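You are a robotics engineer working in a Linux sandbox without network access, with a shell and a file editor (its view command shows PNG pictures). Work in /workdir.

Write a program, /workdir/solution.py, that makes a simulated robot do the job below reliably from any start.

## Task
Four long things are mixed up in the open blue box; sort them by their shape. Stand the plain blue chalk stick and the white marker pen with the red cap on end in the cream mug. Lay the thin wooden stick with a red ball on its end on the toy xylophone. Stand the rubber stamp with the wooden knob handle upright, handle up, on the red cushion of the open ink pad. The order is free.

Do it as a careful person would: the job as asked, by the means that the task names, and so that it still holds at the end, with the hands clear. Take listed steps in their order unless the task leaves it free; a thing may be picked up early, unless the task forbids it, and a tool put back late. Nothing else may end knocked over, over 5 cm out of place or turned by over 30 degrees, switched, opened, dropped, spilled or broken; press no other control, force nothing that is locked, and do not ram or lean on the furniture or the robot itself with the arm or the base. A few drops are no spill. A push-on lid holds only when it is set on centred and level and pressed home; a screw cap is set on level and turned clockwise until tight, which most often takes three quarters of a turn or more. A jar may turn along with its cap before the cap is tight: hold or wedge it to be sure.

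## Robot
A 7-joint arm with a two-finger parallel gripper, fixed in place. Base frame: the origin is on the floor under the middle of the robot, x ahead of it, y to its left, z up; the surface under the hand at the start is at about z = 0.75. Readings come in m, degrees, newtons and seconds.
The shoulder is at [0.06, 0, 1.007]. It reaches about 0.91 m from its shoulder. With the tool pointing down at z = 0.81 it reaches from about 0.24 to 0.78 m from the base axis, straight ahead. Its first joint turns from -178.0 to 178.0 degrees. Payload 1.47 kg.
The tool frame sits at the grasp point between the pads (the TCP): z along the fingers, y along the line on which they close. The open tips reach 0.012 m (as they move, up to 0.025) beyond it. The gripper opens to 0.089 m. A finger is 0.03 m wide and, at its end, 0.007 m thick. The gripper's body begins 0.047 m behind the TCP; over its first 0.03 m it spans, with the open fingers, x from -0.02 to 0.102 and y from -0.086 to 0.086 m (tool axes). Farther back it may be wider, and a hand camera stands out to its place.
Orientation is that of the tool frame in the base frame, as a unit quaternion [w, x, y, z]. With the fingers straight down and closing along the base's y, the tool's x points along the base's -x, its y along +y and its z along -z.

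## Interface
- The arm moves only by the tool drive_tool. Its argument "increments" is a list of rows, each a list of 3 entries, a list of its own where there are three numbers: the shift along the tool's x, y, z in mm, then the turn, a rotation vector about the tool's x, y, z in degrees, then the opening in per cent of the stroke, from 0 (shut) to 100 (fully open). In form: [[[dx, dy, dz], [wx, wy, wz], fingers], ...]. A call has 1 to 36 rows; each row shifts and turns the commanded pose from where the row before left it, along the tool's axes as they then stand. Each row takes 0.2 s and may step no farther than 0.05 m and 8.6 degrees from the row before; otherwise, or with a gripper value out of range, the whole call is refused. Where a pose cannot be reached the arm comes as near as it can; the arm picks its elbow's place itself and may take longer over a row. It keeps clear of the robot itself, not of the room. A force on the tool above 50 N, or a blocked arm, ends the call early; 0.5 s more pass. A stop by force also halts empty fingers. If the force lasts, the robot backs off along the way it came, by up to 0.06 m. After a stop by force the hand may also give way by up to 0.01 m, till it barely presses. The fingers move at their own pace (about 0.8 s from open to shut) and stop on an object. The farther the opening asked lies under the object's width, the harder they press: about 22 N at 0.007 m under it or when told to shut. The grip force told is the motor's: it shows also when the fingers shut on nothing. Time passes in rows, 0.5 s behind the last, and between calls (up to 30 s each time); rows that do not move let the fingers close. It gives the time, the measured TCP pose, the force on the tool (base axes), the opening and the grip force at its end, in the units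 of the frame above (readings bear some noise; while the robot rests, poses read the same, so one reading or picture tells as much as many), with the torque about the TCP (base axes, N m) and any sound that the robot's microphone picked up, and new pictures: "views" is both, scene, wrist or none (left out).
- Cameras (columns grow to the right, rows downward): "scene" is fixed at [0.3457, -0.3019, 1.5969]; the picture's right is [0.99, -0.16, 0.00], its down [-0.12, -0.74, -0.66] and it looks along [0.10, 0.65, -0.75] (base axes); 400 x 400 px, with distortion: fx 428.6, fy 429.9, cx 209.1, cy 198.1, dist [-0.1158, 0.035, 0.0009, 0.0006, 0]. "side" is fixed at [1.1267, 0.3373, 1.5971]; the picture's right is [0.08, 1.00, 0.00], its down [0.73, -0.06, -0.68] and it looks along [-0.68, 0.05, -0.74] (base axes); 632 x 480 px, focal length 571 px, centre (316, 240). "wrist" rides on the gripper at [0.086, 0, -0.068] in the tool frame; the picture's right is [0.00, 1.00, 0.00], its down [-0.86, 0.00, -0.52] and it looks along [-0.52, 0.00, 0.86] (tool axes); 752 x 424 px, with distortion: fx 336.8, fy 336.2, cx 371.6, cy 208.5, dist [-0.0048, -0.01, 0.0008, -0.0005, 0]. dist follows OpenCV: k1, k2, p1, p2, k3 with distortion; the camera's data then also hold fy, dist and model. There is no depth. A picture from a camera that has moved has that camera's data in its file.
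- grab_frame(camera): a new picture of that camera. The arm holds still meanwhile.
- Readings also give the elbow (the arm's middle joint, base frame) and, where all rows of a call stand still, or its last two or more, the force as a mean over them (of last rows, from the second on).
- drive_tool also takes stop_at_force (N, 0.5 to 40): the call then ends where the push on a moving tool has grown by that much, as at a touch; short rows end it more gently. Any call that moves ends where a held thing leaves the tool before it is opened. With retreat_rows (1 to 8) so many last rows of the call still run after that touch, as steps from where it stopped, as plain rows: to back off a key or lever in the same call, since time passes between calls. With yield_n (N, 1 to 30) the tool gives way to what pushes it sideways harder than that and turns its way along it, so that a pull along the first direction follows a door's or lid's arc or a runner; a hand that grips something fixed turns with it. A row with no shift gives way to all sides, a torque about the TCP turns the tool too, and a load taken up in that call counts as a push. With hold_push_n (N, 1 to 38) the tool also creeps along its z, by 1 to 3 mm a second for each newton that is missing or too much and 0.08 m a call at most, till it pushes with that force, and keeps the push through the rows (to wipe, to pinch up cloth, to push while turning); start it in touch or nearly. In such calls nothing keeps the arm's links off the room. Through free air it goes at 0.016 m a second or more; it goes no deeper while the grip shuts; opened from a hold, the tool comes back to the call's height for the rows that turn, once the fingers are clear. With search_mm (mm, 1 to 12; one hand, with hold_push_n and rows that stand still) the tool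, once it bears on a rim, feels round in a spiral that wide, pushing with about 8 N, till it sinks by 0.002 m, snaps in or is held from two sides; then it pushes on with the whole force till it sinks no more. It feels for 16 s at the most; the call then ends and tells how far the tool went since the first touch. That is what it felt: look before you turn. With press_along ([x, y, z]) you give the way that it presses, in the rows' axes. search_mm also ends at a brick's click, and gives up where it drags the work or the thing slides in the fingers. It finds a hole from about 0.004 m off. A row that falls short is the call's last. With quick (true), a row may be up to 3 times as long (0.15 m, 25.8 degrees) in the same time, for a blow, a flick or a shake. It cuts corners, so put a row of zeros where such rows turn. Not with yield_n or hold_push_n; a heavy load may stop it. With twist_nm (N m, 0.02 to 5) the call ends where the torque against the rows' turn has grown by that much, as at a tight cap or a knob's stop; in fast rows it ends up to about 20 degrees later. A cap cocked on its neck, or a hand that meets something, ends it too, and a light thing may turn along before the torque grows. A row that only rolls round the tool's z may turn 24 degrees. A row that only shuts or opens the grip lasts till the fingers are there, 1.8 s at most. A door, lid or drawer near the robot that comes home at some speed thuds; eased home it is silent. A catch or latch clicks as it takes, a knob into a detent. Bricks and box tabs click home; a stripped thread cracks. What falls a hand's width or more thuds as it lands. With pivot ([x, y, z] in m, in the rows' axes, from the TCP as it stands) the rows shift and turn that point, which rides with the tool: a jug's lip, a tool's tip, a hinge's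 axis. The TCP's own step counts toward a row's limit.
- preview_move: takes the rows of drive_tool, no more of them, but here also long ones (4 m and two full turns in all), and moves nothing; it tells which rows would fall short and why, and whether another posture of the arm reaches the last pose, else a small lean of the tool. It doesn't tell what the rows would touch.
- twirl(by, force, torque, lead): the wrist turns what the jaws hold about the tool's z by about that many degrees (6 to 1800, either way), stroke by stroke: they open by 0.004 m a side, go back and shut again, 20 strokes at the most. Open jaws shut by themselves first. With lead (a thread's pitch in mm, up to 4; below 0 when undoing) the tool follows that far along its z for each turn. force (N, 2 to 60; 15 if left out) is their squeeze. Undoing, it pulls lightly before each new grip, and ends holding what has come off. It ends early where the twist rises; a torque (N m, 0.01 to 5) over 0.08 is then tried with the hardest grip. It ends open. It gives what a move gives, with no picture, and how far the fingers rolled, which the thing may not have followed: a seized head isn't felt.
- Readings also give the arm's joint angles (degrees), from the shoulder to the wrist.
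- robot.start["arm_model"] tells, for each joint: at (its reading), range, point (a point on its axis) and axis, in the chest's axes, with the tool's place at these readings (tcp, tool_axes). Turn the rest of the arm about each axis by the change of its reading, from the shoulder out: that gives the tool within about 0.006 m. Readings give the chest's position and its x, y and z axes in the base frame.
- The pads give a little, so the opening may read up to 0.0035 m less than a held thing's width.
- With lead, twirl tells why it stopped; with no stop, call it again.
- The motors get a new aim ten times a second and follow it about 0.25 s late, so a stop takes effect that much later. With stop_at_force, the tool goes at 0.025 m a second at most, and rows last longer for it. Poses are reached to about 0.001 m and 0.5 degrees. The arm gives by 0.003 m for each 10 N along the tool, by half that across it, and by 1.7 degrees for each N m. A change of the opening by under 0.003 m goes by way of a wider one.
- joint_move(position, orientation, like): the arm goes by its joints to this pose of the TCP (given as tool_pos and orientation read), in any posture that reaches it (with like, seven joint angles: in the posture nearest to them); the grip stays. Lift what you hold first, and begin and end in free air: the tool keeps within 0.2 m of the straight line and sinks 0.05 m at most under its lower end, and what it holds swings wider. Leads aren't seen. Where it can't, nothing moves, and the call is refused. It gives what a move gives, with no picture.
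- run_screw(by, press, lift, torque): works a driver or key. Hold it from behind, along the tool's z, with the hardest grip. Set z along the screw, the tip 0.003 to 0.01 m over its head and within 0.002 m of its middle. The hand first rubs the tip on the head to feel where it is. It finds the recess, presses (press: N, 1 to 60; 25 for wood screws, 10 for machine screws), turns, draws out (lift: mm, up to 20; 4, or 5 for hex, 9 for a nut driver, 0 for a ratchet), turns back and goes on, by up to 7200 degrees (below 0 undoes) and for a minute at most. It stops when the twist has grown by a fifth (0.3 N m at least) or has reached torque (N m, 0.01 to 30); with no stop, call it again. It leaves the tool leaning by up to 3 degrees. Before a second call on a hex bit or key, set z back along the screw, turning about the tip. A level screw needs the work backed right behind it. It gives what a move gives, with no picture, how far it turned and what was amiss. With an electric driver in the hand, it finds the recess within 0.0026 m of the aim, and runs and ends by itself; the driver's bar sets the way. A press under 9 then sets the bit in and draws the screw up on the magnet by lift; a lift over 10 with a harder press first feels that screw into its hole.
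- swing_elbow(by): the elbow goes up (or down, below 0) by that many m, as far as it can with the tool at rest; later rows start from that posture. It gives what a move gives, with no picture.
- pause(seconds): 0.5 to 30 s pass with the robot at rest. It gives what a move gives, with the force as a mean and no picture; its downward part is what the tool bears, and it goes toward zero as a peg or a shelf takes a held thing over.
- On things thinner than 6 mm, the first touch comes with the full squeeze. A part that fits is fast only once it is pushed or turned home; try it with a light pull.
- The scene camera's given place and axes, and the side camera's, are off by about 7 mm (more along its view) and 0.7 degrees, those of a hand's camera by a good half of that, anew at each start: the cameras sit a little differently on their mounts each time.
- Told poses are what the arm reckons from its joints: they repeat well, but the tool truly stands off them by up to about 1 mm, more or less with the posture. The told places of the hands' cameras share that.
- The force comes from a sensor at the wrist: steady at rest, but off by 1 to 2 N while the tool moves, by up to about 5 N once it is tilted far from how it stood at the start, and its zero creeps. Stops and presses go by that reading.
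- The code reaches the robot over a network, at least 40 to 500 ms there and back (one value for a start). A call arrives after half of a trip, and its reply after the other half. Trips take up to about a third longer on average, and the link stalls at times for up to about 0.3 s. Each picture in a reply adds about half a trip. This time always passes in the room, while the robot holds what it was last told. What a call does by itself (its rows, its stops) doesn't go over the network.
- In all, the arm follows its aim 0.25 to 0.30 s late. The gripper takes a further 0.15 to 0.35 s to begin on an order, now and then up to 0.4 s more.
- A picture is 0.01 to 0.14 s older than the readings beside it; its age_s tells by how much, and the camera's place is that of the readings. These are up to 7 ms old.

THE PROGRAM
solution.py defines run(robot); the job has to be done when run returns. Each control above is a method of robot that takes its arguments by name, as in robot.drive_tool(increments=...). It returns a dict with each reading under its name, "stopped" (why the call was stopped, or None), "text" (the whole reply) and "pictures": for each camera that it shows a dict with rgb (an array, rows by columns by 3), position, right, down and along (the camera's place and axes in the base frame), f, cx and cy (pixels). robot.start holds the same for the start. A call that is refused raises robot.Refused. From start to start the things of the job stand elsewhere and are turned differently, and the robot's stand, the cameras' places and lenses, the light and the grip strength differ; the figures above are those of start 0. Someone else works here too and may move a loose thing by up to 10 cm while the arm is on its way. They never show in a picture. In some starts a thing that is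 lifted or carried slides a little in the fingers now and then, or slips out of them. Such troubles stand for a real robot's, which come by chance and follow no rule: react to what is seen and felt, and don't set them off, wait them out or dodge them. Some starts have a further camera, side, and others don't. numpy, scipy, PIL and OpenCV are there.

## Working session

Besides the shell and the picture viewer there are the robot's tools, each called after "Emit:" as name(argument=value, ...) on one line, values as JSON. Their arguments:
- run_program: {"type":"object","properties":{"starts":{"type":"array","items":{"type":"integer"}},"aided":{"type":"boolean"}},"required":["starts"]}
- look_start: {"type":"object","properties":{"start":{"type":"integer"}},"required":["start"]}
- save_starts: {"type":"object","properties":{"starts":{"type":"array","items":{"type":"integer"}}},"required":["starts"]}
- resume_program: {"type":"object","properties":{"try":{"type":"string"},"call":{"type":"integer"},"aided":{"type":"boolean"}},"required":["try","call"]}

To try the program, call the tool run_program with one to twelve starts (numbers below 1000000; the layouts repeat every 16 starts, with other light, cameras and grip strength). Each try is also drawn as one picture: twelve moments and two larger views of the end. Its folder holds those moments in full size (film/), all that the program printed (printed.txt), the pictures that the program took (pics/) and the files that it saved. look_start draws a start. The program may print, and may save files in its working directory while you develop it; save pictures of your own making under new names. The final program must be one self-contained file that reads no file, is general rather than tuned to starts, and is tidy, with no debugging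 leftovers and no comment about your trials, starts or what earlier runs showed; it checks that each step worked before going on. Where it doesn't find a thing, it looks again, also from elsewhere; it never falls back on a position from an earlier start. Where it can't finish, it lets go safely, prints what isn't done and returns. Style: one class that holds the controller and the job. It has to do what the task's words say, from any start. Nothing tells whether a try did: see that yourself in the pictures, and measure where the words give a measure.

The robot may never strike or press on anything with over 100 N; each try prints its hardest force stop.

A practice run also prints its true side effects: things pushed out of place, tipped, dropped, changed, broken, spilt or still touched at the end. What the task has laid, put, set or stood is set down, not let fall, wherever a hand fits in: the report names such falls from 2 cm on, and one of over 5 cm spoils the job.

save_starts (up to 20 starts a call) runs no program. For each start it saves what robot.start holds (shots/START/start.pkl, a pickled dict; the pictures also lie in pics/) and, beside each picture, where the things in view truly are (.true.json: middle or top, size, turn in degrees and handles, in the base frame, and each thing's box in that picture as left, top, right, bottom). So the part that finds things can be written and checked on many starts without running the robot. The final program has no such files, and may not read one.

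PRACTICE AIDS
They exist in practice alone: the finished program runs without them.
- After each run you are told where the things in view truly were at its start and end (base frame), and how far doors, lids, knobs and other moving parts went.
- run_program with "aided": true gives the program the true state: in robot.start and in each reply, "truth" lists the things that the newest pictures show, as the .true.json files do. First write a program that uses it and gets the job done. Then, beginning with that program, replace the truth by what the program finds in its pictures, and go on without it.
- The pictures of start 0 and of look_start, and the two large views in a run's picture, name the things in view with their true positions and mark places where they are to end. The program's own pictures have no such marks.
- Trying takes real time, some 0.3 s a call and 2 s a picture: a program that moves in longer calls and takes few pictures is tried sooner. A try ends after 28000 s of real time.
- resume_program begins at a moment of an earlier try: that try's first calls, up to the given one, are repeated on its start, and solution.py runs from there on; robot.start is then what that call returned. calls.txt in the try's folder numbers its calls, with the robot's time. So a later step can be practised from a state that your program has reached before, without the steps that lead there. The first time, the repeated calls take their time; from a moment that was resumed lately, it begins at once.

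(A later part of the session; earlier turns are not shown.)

```bash
cd /workdir; cat src/c_vision.py
```

```text
# ------------------------------------------------------------------ vision

# How freely a fitted pose may shift along x, y, z and turn about them.
ON_A_LEVEL = (0.01, 0.01, 0, 0, 0, 10)
WITHOUT_TURNING = (0.01, 0.01, 0, 0, 0, 0.2)
ANY_WAY = (0.01, 0.01, 0.005, 8, 8, 10)
FAST_IN_THE_FINGERS = (0.0002, 0.001, 0.0002, 0.5, 0.1, 0.5)
LOOSE_IN_THE_FINGERS = (0.001, 0.001, 0.001, 0.5, 2, 0.5)
MAP_CELLS = np.arange(-1.1, 1.1, 0.01)


def table_white(rgb, previous=None):
    """The colour of the bare table in a picture, which stands for white."""
    pixels = rgb[::4, ::4].reshape(-1, 3).astype(np.float32) + 1
    white = np.float32([215, 205, 190]) if previous is None else previous
    for spread in (0.2, 0.08, 0.05) if previous is None else (0.07,):
        level = pixels / white
        plain = (level.min(1) > (1 - spread) * level.max(1)) & (level.max(1) > 0.7)
        sound = plain & (pixels.max(1) < 250)
        if previous is None and sound.mean() > 0.01:
            bright = pixels[sound, 1] >= np.median(pixels[sound, 1])
            white = np.median(pixels[sound][bright], axis=0)
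        if plain.mean() > 0.05:
            white = white * np.percentile(pixels[plain, 1], 60) / white[1]
    return white.astype(np.float32)


def told_pose(picture):
    """The camera's pose as the robot tells it."""
    pose = shift(*picture["position"])
    pose[:3, :3] = Rotation.from_matrix(np.c_[picture["right"], picture["down"], picture["along"]]).as_matrix()
    return pose


def make_view(picture, white, pose):
    """A picture made white-balanced and free of distortion, with its camera."""
    focal = np.array([picture["f"], picture.get("fy", picture["f"])])
    centre = np.array([picture["cx"], picture["cy"]])
    matrix = np.array([[focal[0], 0, centre[0]], [0, focal[1], centre[1]], [0, 0, 1]])
    height, width = picture["rgb"].shape[:2]
    maps = cv2.initUndistortRectifyMap(matrix, np.array(picture.get("dist", np.zeros(5)), float),
                                       None, matrix, (width, height), cv2.CV_32FC1)
    image = np.minimum(picture["rgb"].astype(np.float32) / white, 255 / white.max())
    image = cv2.remap(image, *maps, cv2.INTER_LINEAR, borderMode=cv2.BORDER_REPLICATE)
    image = cv2.GaussianBlur(image, (0, 0), 0.6)
    clear = np.zeros((height, width), np.float32)
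    clear[3:-3, 3:-3] = 1
    return SimpleNamespace(image=image, hsv=cv2.cvtColor(image, cv2.COLOR_RGB2HSV), pose=pose,
                           focal=focal, centre=centre, clear=clear, shade=0.0, colours={}, blobs={})


def colour_map(view, colour):
    """How well each pixel matches a named colour, from 0 to 1."""
    if colour not in view.colours:
        hue, *limits = COLOURS[colour]
        match = np.ones(view.clear.shape, np.float32)
        if hue:
            match *= np.clip((hue[1] - np.abs(wrap(view.hsv[..., 0] - hue[0]))) / 8 + 0.5, 0, 1)
        for channel, (low, high), soft in zip((1, 2), limits, (0.06, 0.1)):
            level = view.hsv[..., channel]
            match *= np.clip(np.minimum(level - low, high - level) / soft + 0.5, 0, 1)
        view.colours[colour] = match
    return view.colours[colour]


def project(view, points):
    local = (points - view.pose[:3, 3]) @ view.pose[:3, :3]
    return local[..., :2] / np.maximum(local[..., 2:], 1e-3) * view.focal + view.centre


def on_level(view, pixels, height):
    """Where the lines of sight through pixels meet a level plane."""
    rays = np.c_[(pixels - view.centre) / view.focal, np.ones(len(pixels))] @ view.pose[:3, :3].T
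    eye = view.pose[:3, 3]
    return eye + rays * ((height - eye[2]) / np.minimum(rays[:, 2:], -1e-3))


def sample(image, pixels):
    """The image between its pixels; zero outside it."""
    flat = np.clip(pixels.reshape(-1, 2), -10, 1e4).astype(np.float32)
    grid = np.resize(flat, (len(flat) // 1024 + 1, 1024, 2))
    values = cv2.remap(image, grid, None, cv2.INTER_LINEAR)
    return values.reshape(-1, *image.shape[2:])[:len(flat)].reshape(pixels.shape[:-1] + image.shape[2:])


def silhouette(view, bodies, margin):
    """The pixels of convex bodies (arrays of points), widened by a margin."""
    mask = np.zeros(view.clear.shape, np.float32)
    for points in bodies:
        depth = (points - view.pose[:3, 3]) @ view.pose[:3, 2] - 0.015
        ahead = depth > 0
        if ahead.any():
            share = depth[ahead, None] / (depth[ahead, None] - depth[~ahead])
            cuts = points[ahead, None] + share[..., None] * (points[~ahead] - points[ahead, None])
            hull = cv2.convexHull(project(view, np.r_[points[ahead], cuts.reshape(-1, 3)]).astype(np.int32))
            cv2.fillConvexPoly(mask, hull, 1)
            cv2.polylines(mask, [hull], True, 1, 2 * margin + 1)
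    return mask


def masked(view, hidden=(), within=None, shade=0.0):
    """The same view without what some bodies hide, only within others if given, and dark below a level."""
    clear = view.clear * (1 - silhouette(view, hidden, 2))
    if within is not None:
        clear *= silhouette(view, within, 2)
    return SimpleNamespace(**{**vars(view), "clear": clear, "shade": shade, "blobs": {}})


def outline(view, parts, pose):
    """For each part the visible points of its outline, with their outward normals."""
    parts = [piece for piece in lit(parts, pose, view.shade) if piece.normal is None or
             (carry(invert(pose), view.pose[None, :3, 3])[0] - piece.points[0]) @ piece.normal > 0.01]
    rings = []
    for piece in parts:
        points = carry(pose, piece.points)
        pixels = np.clip(project(view, points), -4000, 4000)
        order = cv2.convexHull(pixels.astype(np.float32), returnPoints=False)[:, 0]
        sides = np.roll(pixels[order], -1, 0) - pixels[order]
        lengths = np.linalg.norm(sides, axis=1) + 1e-9
        normals = np.c_[sides[:, 1], -sides[:, 0]] / lengths[:, None]
        rings.append((points[order], pixels[order], lengths, normals,
                      np.linalg.norm(points.mean(0) - view.pose[:3, 3])))
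    for piece, (corners, _, lengths, normals, depth) in zip(parts, rings):
        ends = np.cumsum(lengths)
        along = np.arange(1, ends[-1], max(2.0, ends[-1] / 240))
        side = np.searchsorted(ends, along)
        left = ((ends[side] - along) / lengths[side])[:, None]
        points = corners[side] * left + np.roll(corners, -1, 0)[side] * (1 - left)
        pixels = project(view, points)
        shown = sample(view.clear, pixels) > 0.99
        for other, (_, ring, _, outward, other_depth) in zip(parts, rings):
            if other is not piece and other.solid and piece.solid and (
                    other.colour == piece.colour or other_depth < depth):
                outside = (pixels @ outward.T - (ring * outward).sum(1)).max(1)
                shown &= outside > (1.5 if other.colour == piece.colour else -1.0)
        yield piece, points[shown], normals[side][shown]


def find_edges(view, parts, pose, reach):
    """Looks across the outline, reach pixels either way, for the true edges.

    Gives the outline's points, each one's distance to its edge in pixels, how that
    shrinks as the point moves in space, and how clear the edge is."""
    offsets = np.arange(-reach - 2, reach + 2.1, 0.5)
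    found = [(np.zeros((0, 3)), np.zeros(0), np.zeros((0, 3)), np.zeros(0))]
    for piece, points, normals in outline(view, parts, pose):
        if not len(points):
            continue
        pixels = project(view, points)
        lines = pixels[:, None] + offsets[:, None] * normals[:, None]
        colours, match = sample(view.image, lines), sample(colour_map(view, piece.colour), lines)
        contrast = np.linalg.norm(colours[:, 6:-2] - colours[:, 2:-6], axis=2)
        plain = np.clip(contrast / (np.linalg.norm(colours[:, 4:-4], axis=2) + 0.1) / 0.06, 0, 1)
        clarity = plain * match[:, :-8] * (1 - 0.7 * match[:, 8:]) * sample(view.clear, lines[:, 4:-4])
        near = offsets[4:-4]
        best = np.argmax(contrast * clarity * (1 - 0.5 * (near / reach) ** 2), axis=1)
        peak = contrast * (np.abs(near - near[best, None]) <= 1.5)
        peak = np.clip(peak - 0.7 * peak.max(1, keepdims=True), 0, None) + 1e-9
        depth = (points - view.pose[:3, 3]) @ view.pose[:3, 2]
        slope = np.c_[normals * view.focal, -(normals * (pixels - view.centre)).sum(1)]
        found.append((points, (peak * near).sum(1) / peak.sum(1),
                      slope / depth[:, None] @ view.pose[:3, :3].T,
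                      clarity[np.arange(len(best)), best]))
    return [np.concatenate(column) for column in zip(*found)]


def solve_robustly(slopes, gaps, weights, spread, moved, scale):
    """One least-squares step that ignores stray edges and heeds the expected spread."""
    step = np.zeros(len(spread))
    for _ in range(4):
        trust = weights / (1 + ((gaps - slopes @ step) / scale) ** 2) ** 2 * 0.1
        step = np.linalg.solve((slopes.T * trust) @ slopes + np.diag(spread ** -2.0),
                               (slopes.T * trust) @ gaps - moved * spread ** -2.0)
    return step


def fit(views, parts, pose, spread, frame=None):
    """Moves a pose till the parts' outlines lie on the edges in all views.

    spread tells how freely it may shift along and turn about the axes of frame."""
    if frame is None:
        frame = shift(*carry(pose, np.concatenate([p.points.mean(0)[None] for p in parts])).mean(0))
    spread = np.r_[spread[:3], np.radians(spread[3:])] + 1e-7
    moved = np.zeros(6)
    size = parts[0].width * views[0].focal[0] / apart(views[0].pose, frame)[0]   # in pixels
    for reach in np.geomspace(np.clip(0.35 * size, 10, 28), 2, 6).round():
        edges = [find_edges(view, parts, pose, reach) for view in views]
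        points, gaps, slopes, weights = (np.concatenate(column) for column in zip(*edges))
        points, slopes = carry(invert(frame), points), slopes @ frame[:3, :3]
        step = solve_robustly(np.c_[slopes, np.cross(points, slopes)], gaps, weights, spread,
                              moved, 0.6 * reach)
        pose = frame @ twist(step) @ invert(frame) @ pose
        moved += step
    return pose


def fit_camera(views, parts, pose):
    """Finds how the camera truly sits on its mount from views of a known body.

    Corrects the views; gives that correction and the body's pose."""
    spread = np.r_[0.05, 0.05, 0.3, [0.004] * 3, [np.radians(0.4)] * 3, 0.5]
    moved, correction = np.zeros(10), np.eye(4)  # the last unknown: how far blur shifts an edge
    for reach in (14, 10, 7, 5, 3, 3):
        rows = []
        for view in views:
            points, gaps, slopes, weights = find_edges(view, parts, pose, reach)
            local, local_slopes = carry(invert(view.pose), points), slopes @ view.pose[:3, :3]
            rows.append((np.c_[slopes[:, :2], np.cross(points - pose[:3, 3], slopes)[:, 2],
                               -local_slopes, -np.cross(local, local_slopes), np.ones(len(gaps))],
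                         gaps - moved[9], weights))
        step = solve_robustly(*(np.concatenate(column) for column in zip(*rows)), spread, moved,
                              0.6 * reach)
        place = shift(*pose[:3, 3])
        pose = place @ twist([*step[:2], 0, 0, 0, step[2]]) @ invert(place) @ pose
        correction = correction @ twist(step[3:9])
        for view in views:
            view.pose = view.pose @ twist(step[3:9])
        moved += step
    return correction, pose


def sharpness(view, pixels, normals):
    """How plainly an edge runs through each pixel, square to its normal (0 to 1)."""
    steps = 1.5 * np.stack([normals, normals[:, ::-1] * [1, -1]])
    one, other = sample(view.image, pixels + steps), sample(view.image, pixels - steps)
    across, along = np.linalg.norm(one - other, axis=2) / (np.linalg.norm(one + other, axis=2) + 0.2)
    return np.clip((across - along - 0.005) / 0.035, 0, 1)


def likeness(views, parts, pose):
    """How well the views bear out parts at a pose (0 to 1), and how much of them they show."""
    tally = {id(piece): np.zeros(4) for piece in parts}
    shown = []
    for view in views:
        counts = np.zeros(2)
        for piece, points, normals in outline(view, parts, pose):
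            match, pixels = colour_map(view, piece.colour), project(view, points)
            probes = project(view, carry(pose, piece.probes))
            clear = sample(view.clear, probes)
            inside = np.maximum(sample(match, pixels - 2 * normals), sample(match, pixels - 4 * normals))
            edge = sharpness(view, pixels, normals) * inside * (1 - 0.5 * sample(match, pixels + 3 * normals))
            tally[id(piece)] += edge.sum(), len(edge), sample(match, probes) @ clear, clear.sum()
            counts += clear.sum(), len(clear)
        shown.append(counts[0] / max(counts[1], 1))
    edge, edges, fill, fills = np.transpose(list(tally.values()))
    scores = np.sqrt(fill / (fills + 1e-9)) * (0.1 + 0.9 * (edge + 2) / (edges + 4)) + 0.01
    weights = (fills >= 2) * np.minimum(1, 0.15 + edges / 8)   # a part behind the others tells little
    score = np.exp(np.average(np.log(scores), weights=weights)) if weights.any() else 0.0
    return score, (max(shown) + np.mean(shown)) / 2


def rough_likeness(views, parts, poses):
    """A quick rating of many poses: the parts' colours are there, and not all around too."""
    total, count = np.zeros((2, len(parts), len(poses)))
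    for view in views:
        distance = np.median(np.linalg.norm(carry(poses, parts[0].probes[:1])[:, 0] - view.pose[:3, 3], axis=1))
        for i, piece in enumerate(parts):
            size = round(1.25 ** round(np.log(piece.width * view.focal[0] / distance) / np.log(1.25)))
            key = piece.colour, size
            if key not in view.blobs:
                match = colour_map(view, piece.colour)
                near, far = (cv2.blur(match, (2 * int(k * size) + 1,) * 2) for k in (0.2, 1.3))
                view.blobs[key] = np.dstack([(near - 0.8 * far) * view.clear, view.clear])
            values = sample(view.blobs[key], project(view, carry(poses, piece.probes))).sum(1)
            total[i] += values[:, 0]
            count[i] += values[:, 1]
    return np.sqrt(np.clip(total / (count + 4), 0, None)).mean(0)


def candidates(views, item, rest, level, allowed, keep):
    """The most promising poses of a thing that rests in one way on one level."""
    parts = lit(item.parts, shift(z=level) @ rest, views[0].shade)
    if not parts:
        return []
    key = parts[0]
    key_point = carry(rest, key.points).mean(0)
    step = key.width / 3
    spots = []
    for view in views:
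        rows, columns = np.nonzero((colour_map(view, key.colour) * view.clear)[::2, ::2] > 0.5)
        spots.append(on_level(view, 2.0 * np.c_[columns, rows], level + key_point[2])[:, :2])
    spots = np.concatenate(spots)
    spots = np.unique(np.round(spots[allowed(spots)] / step), axis=0) * step
    if not len(spots):
        return []

    def place(guess):
        return (shift(guess[:, 0], guess[:, 1], level) @ turn("z", guess[:, 2])
                @ shift(*-key_point[:2]) @ rest)

    if len(spots) > 300:
        spots = spots[np.argsort(-rough_likeness(views, [key], place(np.c_[spots, 0 * spots[:, 0]])))[:300]]
    yaw_step = min(15.0, np.degrees(min(p.width for p in parts) / np.ptp(item.points, axis=0).max()) * 2)
    guess = np.array([[*spot, yaw] for spot in spots for yaw in np.arange(0, item.turns, yaw_step)])
    rating = rough_likeness(views, parts, place(guess))
    best = []
    while len(best) < 2 * keep and rating.max() > 0.1:
        best.append(guess[rating.argmax()])
        off = guess - best[-1]
        turned = np.abs(wrap(off[:, 2] * 360 / item.turns)) * item.turns / 360
        rating[(np.hypot(off[:, 0], off[:, 1]) < 0.8 * key.width) & (turned < 35)] = 0
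    if not best:
        return []
    best, random = np.array(best), np.random.default_rng(0)
    for scale in (0.7, 0.4, 0.2):
        jitter = np.r_[np.zeros((1, 3)), random.normal(size=(50, 3))] * [step, step, yaw_step] * scale
        trials = best[:, None] + jitter
        rating = rough_likeness(views, parts, place(trials.reshape(-1, 3))).reshape(len(best), -1)
        best = trials[np.arange(len(best)), rating.argmax(1)]
    return list(place(best[np.argsort(-rating.max(1))[:keep]]))


def sighting(views, item, pose, spread=ON_A_LEVEL):
    """A pose fitted to the views, with its score: its likeness, less when little of the thing is shown."""
    pose = fit(views, item.parts, pose, spread)
    score, shown = likeness(views, item.parts, pose)
    return pose, score * min(1.0, 0.2 + shown)


def search(views, item, allowed, level, rests, spread=ON_A_LEVEL, keep=3):
    """Sightings of a thing on a level. allowed tells for places (n x 2) whether it may be there."""
    return [sighting(views, item, pose, spread)
            for rest in rests for pose in candidates(views, item, rest, level, allowed, keep)]


def best_of(sightings):
    return max(sightings, key=lambda entry: entry[1], default=(None, 0.0))


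def around(point, radius):
    return lambda spots: np.linalg.norm(spots - point[:2], axis=1) < radius


def fit_in_hand(view, item, held):
    """How a thing sits in the tool frame: as before, unless the view plainly shows that it has slid or swung."""
    parts = [piece for piece in item.parts if piece.normal is None]
    pads = view.tool @ shift(z=0.012)

    def attempt(spread, swing=0, slide=0):
        """A fitted pose, and how much more of its outline lies on edges than not, less for a wide swing."""
        start = pads @ turn("y", swing) @ invert(pads) @ view.tool @ held @ shift(z=slide)
        pose = fit([view], parts, start, spread, pads)
        _, gaps, _, clarity = find_edges(view, parts, pose, 5)
        return pose, (np.minimum(2.5 * clarity, 1) * np.exp(-gaps ** 2 / 2) - 0.3).sum() - 0.4 * abs(swing)

    score = attempt(FAST_IN_THE_FINGERS)[1]
    moved = [attempt(LOOSE_IN_THE_FINGERS, swing, slide)
             for swing in range(-60, 61, 10) for slide in (-0.02, -0.01, 0, 0.01, 0.02)]
    other, other_score = best_of(moved)
    return invert(view.tool) @ other if other_score > max(score, 0) + 20 else held


def clutter_heights(views):
    """A map of how high unknown things may stand: space before bare table is free."""
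    x, y = np.meshgrid(MAP_CELLS, MAP_CELLS, indexing="ij")
    heights = np.full(x.shape, TABLE)
    bare = [cv2.blur(colour_map(view, "bare") * view.clear, (5, 5)) for view in views]
    for z in TABLE + np.arange(0.005, 0.1, 0.01):
        points = np.dstack([x, y, np.full(x.shape, z)])
        free = np.any([sample(mask, project(view, points)) > 0.7 for view, mask in zip(views, bare)], axis=0)
        heights[~free] = z + 0.005
    return heights
```

```bash
cd /workdir; cat src/d_arm.py src/e_plan.py
```

```text
# ------------------------------------------------------------ arm and hand

STROKE = 0.0889
FINGER_HALF = 0.015
MAST = (-0.107, 0.16)   # the upright pole on the robot's stand


def fingertip(opening):
    """How far the fingertips reach beyond the TCP; they swing on parallel links."""
    return np.sqrt(0.055 ** 2 - (0.0355 - (STROKE - opening) / 2) ** 2) - 0.0299


def taper(near, far):
    """The corners of a body between two rectangles, each given as (z, x range, y range)."""
    return np.concatenate([cuboid(x, y, (z,)) for z, x, y in (near, far)])


def finger_bodies(opening):
    tip, inner, across = fingertip(opening), opening / 2, (-FINGER_HALF, FINGER_HALF)
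    blade = taper((tip, across, (inner, inner + 0.007)), (tip - 0.036, across, (inner, inner + 0.010)))
    root = taper((tip - 0.036, across, (inner, inner + 0.014)),
                 (tip - 0.066, across, (inner + 0.004, inner + 0.036)))
    return [body * [1, side, 1] for body in (blade, root) for side in (1, -1)]


def hand_bodies(opening):
    """The gripper without its fingers: knuckles, body, side block, camera, bracket and wrist."""
    wide = 0.058 + 0.028 * opening / STROKE
    return [taper((fingertip(opening) - 0.06, (-0.01, 0.01), (-wide, wide)), (-0.085, (-0.01, 0.01), (-wide, wide))),
            taper((-0.047, (-0.02, 0.02), (-0.053, 0.053)), (-0.077, (-0.023, 0.023), (-0.053, 0.053))),
            taper((-0.077, (-0.023, 0.023), (-0.053, 0.053)), (-0.15, (-0.04, 0.04), (-0.05, 0.05))),
            taper((-0.085, (-0.05, -0.02), (-0.02, 0.02)), (-0.135, (-0.052, -0.02), (-0.02, 0.02))),
            taper((-0.052, (0.07, 0.104), (-0.023, 0.023)), (-0.092, (0.07, 0.112), (-0.023, 0.023))),
            taper((-0.075, (0.07, 0.1), (-0.012, 0.012)), (-0.145, (0.02, 0.05), (-0.012, 0.012))),
            taper((-0.15, (-0.042, 0.042), (-0.042, 0.042)), (-0.27, (-0.048, 0.048), (-0.048, 0.048)))]


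@lru_cache
def hand_skin(opening):
    """Points on the fingers, in the gap between them and, with some room to spare, on the rest of the hand.

    Along the edges they lie so close that no thin wall passes between them."""
    gap = cuboid((-FINGER_HALF, FINGER_HALF), (-opening / 2, opening / 2), (fingertip(opening),) * 2)
    roomy = [body + 0.003 * np.sign(body - body.mean(0)) for body in hand_bodies(opening)]
    edges = [np.linspace(body[i], body[i | bit], int(np.linalg.norm(body[i] - body[i | bit]) / 0.005) + 2)
             for body in [gap] + finger_bodies(opening) + roomy for i in range(8) for bit in (1, 2, 4) if not i & bit]
    return np.concatenate(edges + [skin(roomy, 0.014)])


def make_arm(model, chest):
    """The arm's joints in the base frame, from the robot's own model of them."""
    tool = shift(*(chest + model["tcp"]))
    tool[:3, :3] = Rotation.from_matrix(np.transpose(model["tool_axes"])).as_matrix()
    axes = np.array(model["axis"])
    axes /= np.linalg.norm(axes, axis=1, keepdims=True)
    points = chest + model["point"]
    spins = np.zeros((7, 4, 4))   # how space moves as each joint turns
    spins[:, :3, :3], spins[:, :3, 3] = np.cross(np.eye(3), axes[:, None]), np.cross(points, axes)
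    limits = np.array(model["range"], float)
    limits[1, 0] = -46.0          # the elbow is kept from leaning far back
    return SimpleNamespace(at=np.array(model["at"]), limits=limits, axes=axes,
                           points=points, spins=spins, tool=tool, shoulder=points[1])


def forward(arm, joints):
    """For postures (n x 7): the tool poses, and each joint's axis and a point on it."""
    pose = np.tile(np.eye(4), (len(joints), 1, 1))
    axes, points = np.zeros((2, len(joints), 7, 3))
    for i, (axis, point, spin) in enumerate(zip(arm.axes, arm.points, arm.spins)):
        axes[:, i], points[:, i] = pose[:, :3, :3] @ axis, pose[:, :3, :3] @ point + pose[:, :3, 3]
        angle = np.radians(joints[:, i] - arm.at[i])[:, None, None]
        pose = pose @ (np.eye(4) + np.sin(angle) * spin + (1 - np.cos(angle)) * (spin @ spin))
    return pose @ arm.tool, axes, points


def from_column(arm, tools):
    """How near the hand comes to the axis of the robot's column."""
    hand = carry(tools, np.array([[0, 0.04, -0.03], [0, -0.04, -0.03], [0.08, 0, -0.07], [0, 0, -0.25]]))
    return np.linalg.norm((hand - arm.shoulder)[..., :2], axis=-1).min(-1)


def postures(arm, tools):
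    """Elbow-up joint angles for tool poses, and how awkward each is (inf: out of reach)."""
    wrist = tools[:, :3, 3] - 0.25 * tools[:, :3, 2] - arm.shoulder
    bearing = heading(wrist)
    joints = np.tile([0.0, 0, 0, 105, 0, 70, 0], (len(tools), 1))
    joints[:, 0] = bearing
    joints[:, 1] = np.interp(np.hypot(wrist[:, 0], wrist[:, 1]), (0.2, 0.75), (-30, 50))
    joints[:, 6] = wrap(bearing - heading(tools[:, :3, 1]) - 90)
    ease = np.array([1, 1, 0.15, 1, 0.6, 1, 1])
    for _ in range(25):
        poses, axes, points = forward(arm, joints)
        error = np.c_[tools[:, :3, 3] - poses[:, :3, 3],
                      0.15 * np.cross(poses[:, :3, :3], tools[:, :3, :3], axis=1).sum(2)]
        slopes = np.concatenate([np.cross(axes, poses[:, None, :3, 3] - points), 0.3 * axes], axis=2)
        weighted = slopes * ease[:, None]
        step = (weighted @ np.linalg.solve(np.swapaxes(slopes, 1, 2) @ weighted + 5e-4 * np.eye(6),
                                           error[..., None]))[..., 0]
        joints += np.degrees(step / np.maximum(1, np.abs(step).max(1, keepdims=True) / 0.4))
    joints = wrap(joints)
    room = np.minimum(joints - arm.limits[:, 0], arm.limits[:, 1] - joints).min(1)
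    near = from_column(arm, tools)
    stretch = np.linalg.norm(points[:, 4] - arm.shoulder, axis=1)
    cost = (np.exp((12 - room) / 8) + np.exp((0.18 - near) / 0.025) + np.exp((stretch - 0.635) / 0.01)
            + (joints[:, 2] / 60) ** 2 + (joints[:, 4] / 110) ** 2 + (joints[:, 6] / 250) ** 2
            + np.exp(-(joints[:, 5] / 15) ** 2) * (joints[:, 4] / 30) ** 2)
    flipped = np.einsum("nij,nij->n", poses[:, :3, :3], tools[:, :3, :3]) < 2.9
    cramped = (room < 6) | (near < 0.14) | (np.linalg.norm(points[:, 2, :2] - MAST, axis=1) < 0.1)
    cost[(np.linalg.norm(error, axis=1) > 0.001) | flipped | cramped] = np.inf
    return joints, cost


def between(start, end, stride):
    """Poses along the straight way from one pose to another, without the first."""
    distance, angle = apart(start, end)
    count = int(max(distance / stride, angle / 4)) + 1
    shares = np.arange(1, count + 1)[:, None] / count
    poses = shift(*(start[:3, 3] + shares * (end[:3, 3] - start[:3, 3])).T)
    poses[:, :3, :3] = start[:3, :3] @ Rotation.from_rotvec(shares * turning(start, end)).as_matrix()
    return poses


# ---------------------------------------------------------------- planning
# The hand comes to everything straight from above, so a height map tells what is in its way.

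CELL = 0.001
MARGINS = (2, 3, 5, 8, 12)                 # in cells
PENALTIES = (np.inf, 1.0, 0.6, 0.3, 0.1)   # for coming within each margin
FINGER_GAP = 0.0018                        # between the fingertips and what a thing lies on
LINE_OF_SIGHT = np.linspace((0.075, 0, -0.05), (0.04, 0, -0.02), 20)   # from the camera toward the fingers
COST_LIMITS = (7, 12, 16, 22, 30)          # what a plan may cost before the next set of stages is tried
RELEASE_GAP = 0.007                        # how much wider than a thing the fingers open to let go


def make_world(arm, poses, bodies, clutter):
    """What the planner knows: height maps of the known bodies, one for each margin, and of all else."""
    points = np.concatenate(bodies)[:, :2]
    corner = points.min(0) - 0.3
    heights = np.full(((points.max(0) + 0.3 - corner) / CELL).astype(int), TABLE, np.float32)
    grid = np.dstack(np.meshgrid(MAP_CELLS, MAP_CELLS, indexing="ij"))
    clutter, bare = clutter.copy(), clutter <= TABLE
    for body in bodies:
        cells = np.round((body[:, :2] - corner) / CELL).astype(np.int32)
        cv2.fillConvexPoly(heights, cv2.convexHull(cells[:, ::-1].copy()), float(body[:, 2].max()))
        near = over(body, grid, 0.015)
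        clutter[near], bare[near] = TABLE, False
    layers = []
    for margin, step in zip(MARGINS, np.diff(MARGINS, prepend=0)):
        disc = np.hypot(*np.mgrid[-step:step + 1, -step:step + 1]) < step + 0.3
        heights = cv2.dilate(heights, disc.astype(np.uint8))
        # Tall things are also kept away from upward; low surfaces are there to be touched.
        layers.append(np.where(heights > TABLE + 0.06, heights + margin * CELL, heights - 0.003))
    return SimpleNamespace(arm=arm, poses=poses, corner=corner, layers=layers, clutter=clutter - 0.003,
                           bare=bare)


def look_up(heights, corner, cell, places):
    rows, columns = (np.clip(((places[:, i] - corner[i]) / cell + 0.5).astype(int), 0, heights.shape[i] - 1)
                     for i in (0, 1))
    return heights[rows, columns]


def crowding(world, poses, points):
    """For each pose, the cost of the points it carries coming near to anything."""
    places = carry(poses, points)
    low = places[..., 2] < TABLE + 0.15
    rows, places = np.nonzero(low)[0], places[low]
    cost, sunk = np.zeros((2, len(poses)))
    depth = look_up(world.clutter, (MAP_CELLS[0],) * 2, 0.01, places) - places[:, 2]
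    np.maximum.at(sunk, rows[depth > 0], depth[depth > 0])
    for penalty, layer in zip(PENALTIES[::-1], world.layers[::-1]):
        near = look_up(layer, world.corner, CELL, places) > places[:, 2]
        rows, places = rows[near], places[near]
        cost[np.unique(rows)] += penalty
    return cost + 60 * sunk


def leaning(world, tools):
    """The cost of the tool's lean alone; inf where the arm is plainly too short."""
    lean = np.degrees(np.arccos(np.clip(-tools[..., 2, 2], -1, 1)))
    reach = np.linalg.norm(tools[..., :3, 3] - 0.25 * tools[..., :3, 2] - world.arm.shoulder, axis=-1)
    cost = (lean / 70) ** 2 + (lean / 58) ** 6 + (3 * tools[..., 2, 1]) ** 4
    return np.where((lean < 68) & (reach < 0.73), cost, np.inf)


def tool_cost(world, tools, openings):
    """The cost of the hand's nearness to things and of the arm's posture, at and above these poses."""
    cost = np.zeros(len(tools))
    for opening in np.unique(openings):
        for stride in (15, 1):   # a few of the hand's points already rule out most poses
            some = (openings == opening) & np.isfinite(cost)
            cost[some] = crowding(world, tools[some], hand_skin(round(opening, 3))[::stride])
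    for rise in (0.0, 0.11):
        some = np.isfinite(cost)
        if some.any():
            cost[some] += postures(world.arm, shift(z=rise) @ tools[some])[1] / 2
    return cost


def grips(item, upright):
    """Where a thing may be pinched: place along it, depth behind the fingertips, direction about it, width, cost."""
    if item is CHALK:
        # Lying, it is too heavy to be held level by its end.
        places = (0.011, 0.02, 0.027, 0.048, 0.069, 0.076, 0.085) if upright else (0.028, 0.038, 0.048, 0.058, 0.068)
        return [(place, 0.013, angle, width, extra + ((place - 0.048) / (0.026 if upright else 0.012)) ** 2)
                for place in places for angle, width, extra in ((0, 0.02, 0.0), (90, 0.031, 0.3))]
    if item is STAMP:
        by_knob = [(0.062, depth, angle, 0.032, cost) for angle in range(0, 180, 15)
                   for depth, cost in ((0.026, 0.0), (0.019, 0.3), (0.013, 0.8))]
        return by_knob if upright else by_knob + [(0.013, 0.015, 0, 0.062, 1.0), (0.013, 0.015, 90, 0.032, 1.0)]
    if item is MARKER:
        return [(place, 0.013, 90, 0.018, 20 * abs(place - 0.07))
                for place in (0.017, 0.027, 0.045, 0.07, 0.095, 0.108, 0.118)]
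    return [(place, 0.013, 90, 0.008, 30 * abs(place - 0.108)) for place in (0.03, 0.06, 0.085, 0.108, 0.13)]


def pinches(point, closing, depth, width, floor):
    """Tool poses that pinch at a point with the fingertips above a floor, with their openings and costs."""
    z = (closing[2] * closing - UP) / np.sqrt(1 - closing[2] ** 2)
    grip = shift(*point)
    grip[:3, :3] = np.c_[np.cross(closing, z), closing, z]
    tools = grip @ turn("y", np.arange(-56, 57, 8.0)) @ shift(z=depth - fingertip(width))
    pads = carry(tools, cuboid((-FINGER_HALF, FINGER_HALF), (0,), (fingertip(width),)))
    for spare, cost in ((0.024, 0.0), (0.012, 0.8)):
        tips = carry(tools, np.concatenate(finger_bodies(width + spare) + finger_bodies(width)))
        rise = np.maximum(0, floor - tips[..., 2].min(1))
        for tool, bite in zip(shift(z=rise) @ tools, point[2] - rise - pads[..., 2].min(1)):
            if bite > 0.002:
                yield tool, width + spare, cost + np.exp(1 - bite / 0.002)


def grasps(world, item, pose):
    """Ways to take a thing: tool poses, the thing's poses in the tool frame, widths, openings and costs."""
    floor = carry(pose, item.points)[:, 2].min() + FINGER_GAP
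    upright = abs(pose[2, 2]) > 0.8
    choices = grips(item, upright)
    if not upright and abs(pose[2, 2]) > 0.1 and item is not STAMP:   # held shallowly, it can be laid flat again
        choices += [(place, 0.005, angle, width, cost + 1) for place, _, angle, width, cost in choices]
    entries = []
    for roll in (0,) if upright or item is STAMP else (0, 12, -12):   # it rolls flush with slanted fingers
        rolled = pose @ turn("z", roll)
        for place, depth, angle, width, cost in choices:
            closing = (rolled @ turn("z", angle))[:3, 0]
            entries += [(tool, invert(tool) @ rolled, width, opening, cost + extra + abs(closing[2]) / 0.2)
                        for side in (1, -1) if abs(closing[2]) < 0.6 for tool, opening, extra
                        in pinches(pose[:3, 3] + place * pose[:3, 2], side * closing, depth, width, floor)]
    tools, held, widths, openings, costs = (np.array(column) for column in zip(*entries))
    costs += np.where(carry(held, item.points)[..., 2].min(1) > -0.04, leaning(world, tools), np.inf)
    some = np.isfinite(costs)
    costs[some] += (tool_cost(world, tools[some], openings[some])
                    + np.minimum(0.7, crowding(world, tools[some], LINE_OF_SIGHT)))
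    some = np.isfinite(costs)
    return SimpleNamespace(tools=tools[some], held=held[some], widths=widths[some], openings=openings[some],
                           costs=costs[some])


def end_over_end(item):
    return shift(z=item.length) @ turn("x", 180)


def with_crowding(world, item, entries):
    """The poses and costs of (pose, cost) entries, with the cost of the thing coming near to others."""
    poses, costs = (np.array(column) for column in zip(*entries))
    return poses, costs + crowding(world, poses, skin(item.bodies, 0.005))


def goals(world, item):
    """The poses in which a thing is where it belongs, with a cost for each."""
    home = HOMES[item.name]
    surface = world.poses[home.name] @ shift(z=surface_height(home))
    if item is STAMP:
        entries = [(surface @ turn("z", half + off), (off / 18) ** 2)
                   for half in (0, 180) for off in (0, 8, -8, 16, -16)]
    elif item is MALLET:
        along = [(off, item.length / 2, (off / 10) ** 2) for off in (0, 8, -8, 16, -16)]
        across = [(off, 0.105, 4.0) for off in (70, 90, 110)]
        entries = [(surface @ shift(-0.006) @ turn("z", half + off) @ shift(-middle) @ item.rests[0] @ turn("z", roll),
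                    cost + (roll / 20) ** 2)
                   for half in (0, 180) for off, middle, cost in along + across for roll in (0, 12, -12, 24, -24)]
    elif item is CHALK:   # off the middle, to leave room for the marker
        entries = [(surface @ turn("z", angle) @ shift(side) @ end, 0.0) for angle in range(0, 360, 20)
                   for side in (0.006, -0.006) for end in (np.eye(4), end_over_end(item))]
    else:
        x, y = (grid.ravel() for grid in np.meshgrid(*[np.arange(-0.026, 0.027, 0.002)] * 2))
        spots = surface @ shift(x, y)
        blocked = look_up(world.layers[0], world.corner, CELL, spots[:, :3, 3]) > surface[2, 3] + 0.003
        room = np.hypot(x[:, None] - x[blocked], y[:, None] - y[blocked]).min(1)
        spot = spots[np.minimum(room, 0.034 - np.hypot(x, y)).argmax()]
        entries = [(spot @ turn("z", angle) @ end, extra) for angle in range(0, 360, 15)
                   for end, extra in ((np.eye(4), 0.0), (end_over_end(item), 1.0 * (item is MARKER)))]
    return with_crowding(world, item, entries)


def stages(world, item):
    """Sets of poses in which a thing could be set down to be taken anew, with their costs.

    The first are in the box, the others on the roomiest patches of bare table within easy reach."""
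    rests = [shift(*-carry(rest, item.middle[None])[0, :2]) @ rest
             for rest in (item.rests[:1] if item is MARKER else item.rests)]
    floor = world.poses[BOX.name] @ shift(z=surface_height(BOX))
    yield with_crowding(world, item, [(floor @ shift(x) @ turn("z", angle) @ rest, 1.0)
                                      for x in (0.05, -0.05) for angle in (0, 180) for rest in rests])
    grid = np.dstack(np.meshgrid(MAP_CELLS, MAP_CELLS, indexing="ij"))
    room = 0.01 * cv2.distanceTransform(world.bare.astype(np.uint8), cv2.DIST_L2, 5)
    ease = np.minimum(room, 0.14) - 0.2 * np.abs(np.linalg.norm(grid - world.arm.shoulder[:2], axis=2) - 0.45)
    for first in (0, 22, 11):
        spot = grid[np.unravel_index(ease.argmax(), ease.shape)]
        ease[np.linalg.norm(grid - spot, axis=2) < 0.1] -= 0.05
        yield with_crowding(world, item, [(shift(*spot, TABLE) @ turn("z", angle) @ rest, 1.0)
                                          for angle in range(first, 360, 45) for rest in rests])


def best_move(world, holds, poses, costs):
    """The cheapest way to bring a thing to one of some poses: (cost, which hold, which pose)."""
    tools = poses @ invert(holds.held)[:, None]
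    bounds = holds.costs[:, None] + costs + leaning(world, tools)
    order = np.argsort(bounds, axis=None)[:min(np.isfinite(bounds).sum(), 6000)]
    best = np.inf, None, None
    for first in range(0, len(order), 300):
        rows, columns = np.unravel_index(order[first:first + 300], bounds.shape)
        if bounds[rows[0], columns[0]] > best[0] - 0.3:
            break
        total = bounds[rows, columns] + tool_cost(world, tools[rows, columns], holds.widths[rows] + RELEASE_GAP)
        if total.min() < best[0]:
            best = total.min(), rows[total.argmin()], columns[total.argmin()]
    return best


def plan(world, item, holds):
    """The best of some holds, the pose to bring the thing to with it, and whether that is its goal; or None.

    Where no hold will do for the goal, the thing goes to a stage on the way there."""
    poses, costs = goals(world, item)
    count, detours = len(poses), stages(world, item)
    for limit in COST_LIMITS if len(holds.costs) else ():
        if limit > COST_LIMITS[0]:
            stops, stop_costs = next(detours)
            onward = [cost + best_move(world, grasps(world, item, stop), poses, costs)[0]
                      if np.isfinite(cost) else np.inf for stop, cost in zip(stops, stop_costs)]
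            poses, costs = np.r_[poses, stops], np.r_[costs, onward]
        cost, row, column = best_move(world, holds, poses, costs)
        if cost < limit:
            return row, poses[column], column < count
    return None


def touches(world, item, pose, course):
    """Tool poses with the tips of the shut fingers on a thing, how far each is off it across its course, and costs."""
    points = carry(pose, skin(item.bodies, 0.004))
    yaws = (75, 90, 105) if item.rolls else (0, 45, 75, 90, 105, 135)
    tilts = np.array([turn("z", half + yaw) @ turn("y", pitch) @ turn("x", 180 + roll) @ shift(z=-fingertip(0.0))
                      for half in (0, 180) for yaw in yaws for pitch in (0, 8, -8) for roll in (0, 20, -20)])
    entries = []
    for place in np.linspace(0.011, item.length - 0.011, 7):
        spot = pose[:3, 3] + place * pose[:3, 2]
        spot[2] = points[around(spot, 0.018)(points[:, :2]), 2].max()
        entries += [(tool, off, (off / 0.015) ** 2 + 10 * abs(place - item.middle[2]))
                    for off in np.linspace(-0.012, 0.012, 13 if item.rolls else 5)
                    for tool in shift(*spot) @ course @ shift(y=off) @ tilts]
    tools, offs, costs = (np.array(column) for column in zip(*entries))
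    return tools, offs, costs + 4 * leaning(world, tools) + tool_cost(world, tools, np.zeros(len(tools)))


def drag_stroke(world, item, pose, random):
    """The tool poses between which the tips of the shut fingers draw a thing out into the open, or None.

    A round thing rolls back along the fingertips as they go, so across itself it follows only half of the way."""
    course = turn("z", heading(pose[:3, 2 if abs(pose[2, 2]) < 0.8 else 1]))
    tools, offs, costs = touches(world, item, pose, course)
    room = CELL * cv2.distanceTransform((world.layers[0] < TABLE + 0.06).astype(np.uint8), cv2.DIST_L2, 5)
    points = skin(item.bodies, 0.005)
    in_box = over(carry(world.poses[BOX.name], BOX.bodies[0]), pose[:3, 3])
    overlooked = 0.025 * in_box   # what else lies in the box may be nudged aside
    best = np.inf, None
    for along, across in product((0, 0.025, -0.025, 0.06, -0.06),
                                 np.arange(-0.02, 0.021, 0.004) if item.rolls else (0, 0.025, -0.025, 0.05, -0.05)):
        way, rolled = course[:3, :2] @ (along, across), across * item.rolls
        stroke = way + rolled * course[:3, 1]
        some = np.nonzero(np.isfinite(costs) & (np.abs(offs + 1.2 * rolled) < 0.013))[0]
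        passed = shift(*np.outer(way, (0.5, 1))) @ pose
        if not (len(some) and way.any()) or np.isinf(crowding(world, shift(z=overlooked) @ passed, points)).any():
            continue
        some = some[np.argsort(costs[some])[:200]]
        openness = np.minimum(look_up(room, world.corner, CELL, carry(passed[1], points)), 0.08).mean()
        prospect = grasps(world, item, passed[1]).costs.min(initial=5.0) - 150 * openness + random.uniform(0, 1)
        total = prospect + costs[some] + sum(tool_cost(world, shift(*share * stroke) @ tools[some], 0.0 * some) / 2
                                             for share in (0.5, 1))
        if total.min() < best[0]:
            start = tools[some[total.argmin()]]
            best = total.min(), (start, shift(*stroke) @ start)
    return best[1]
```

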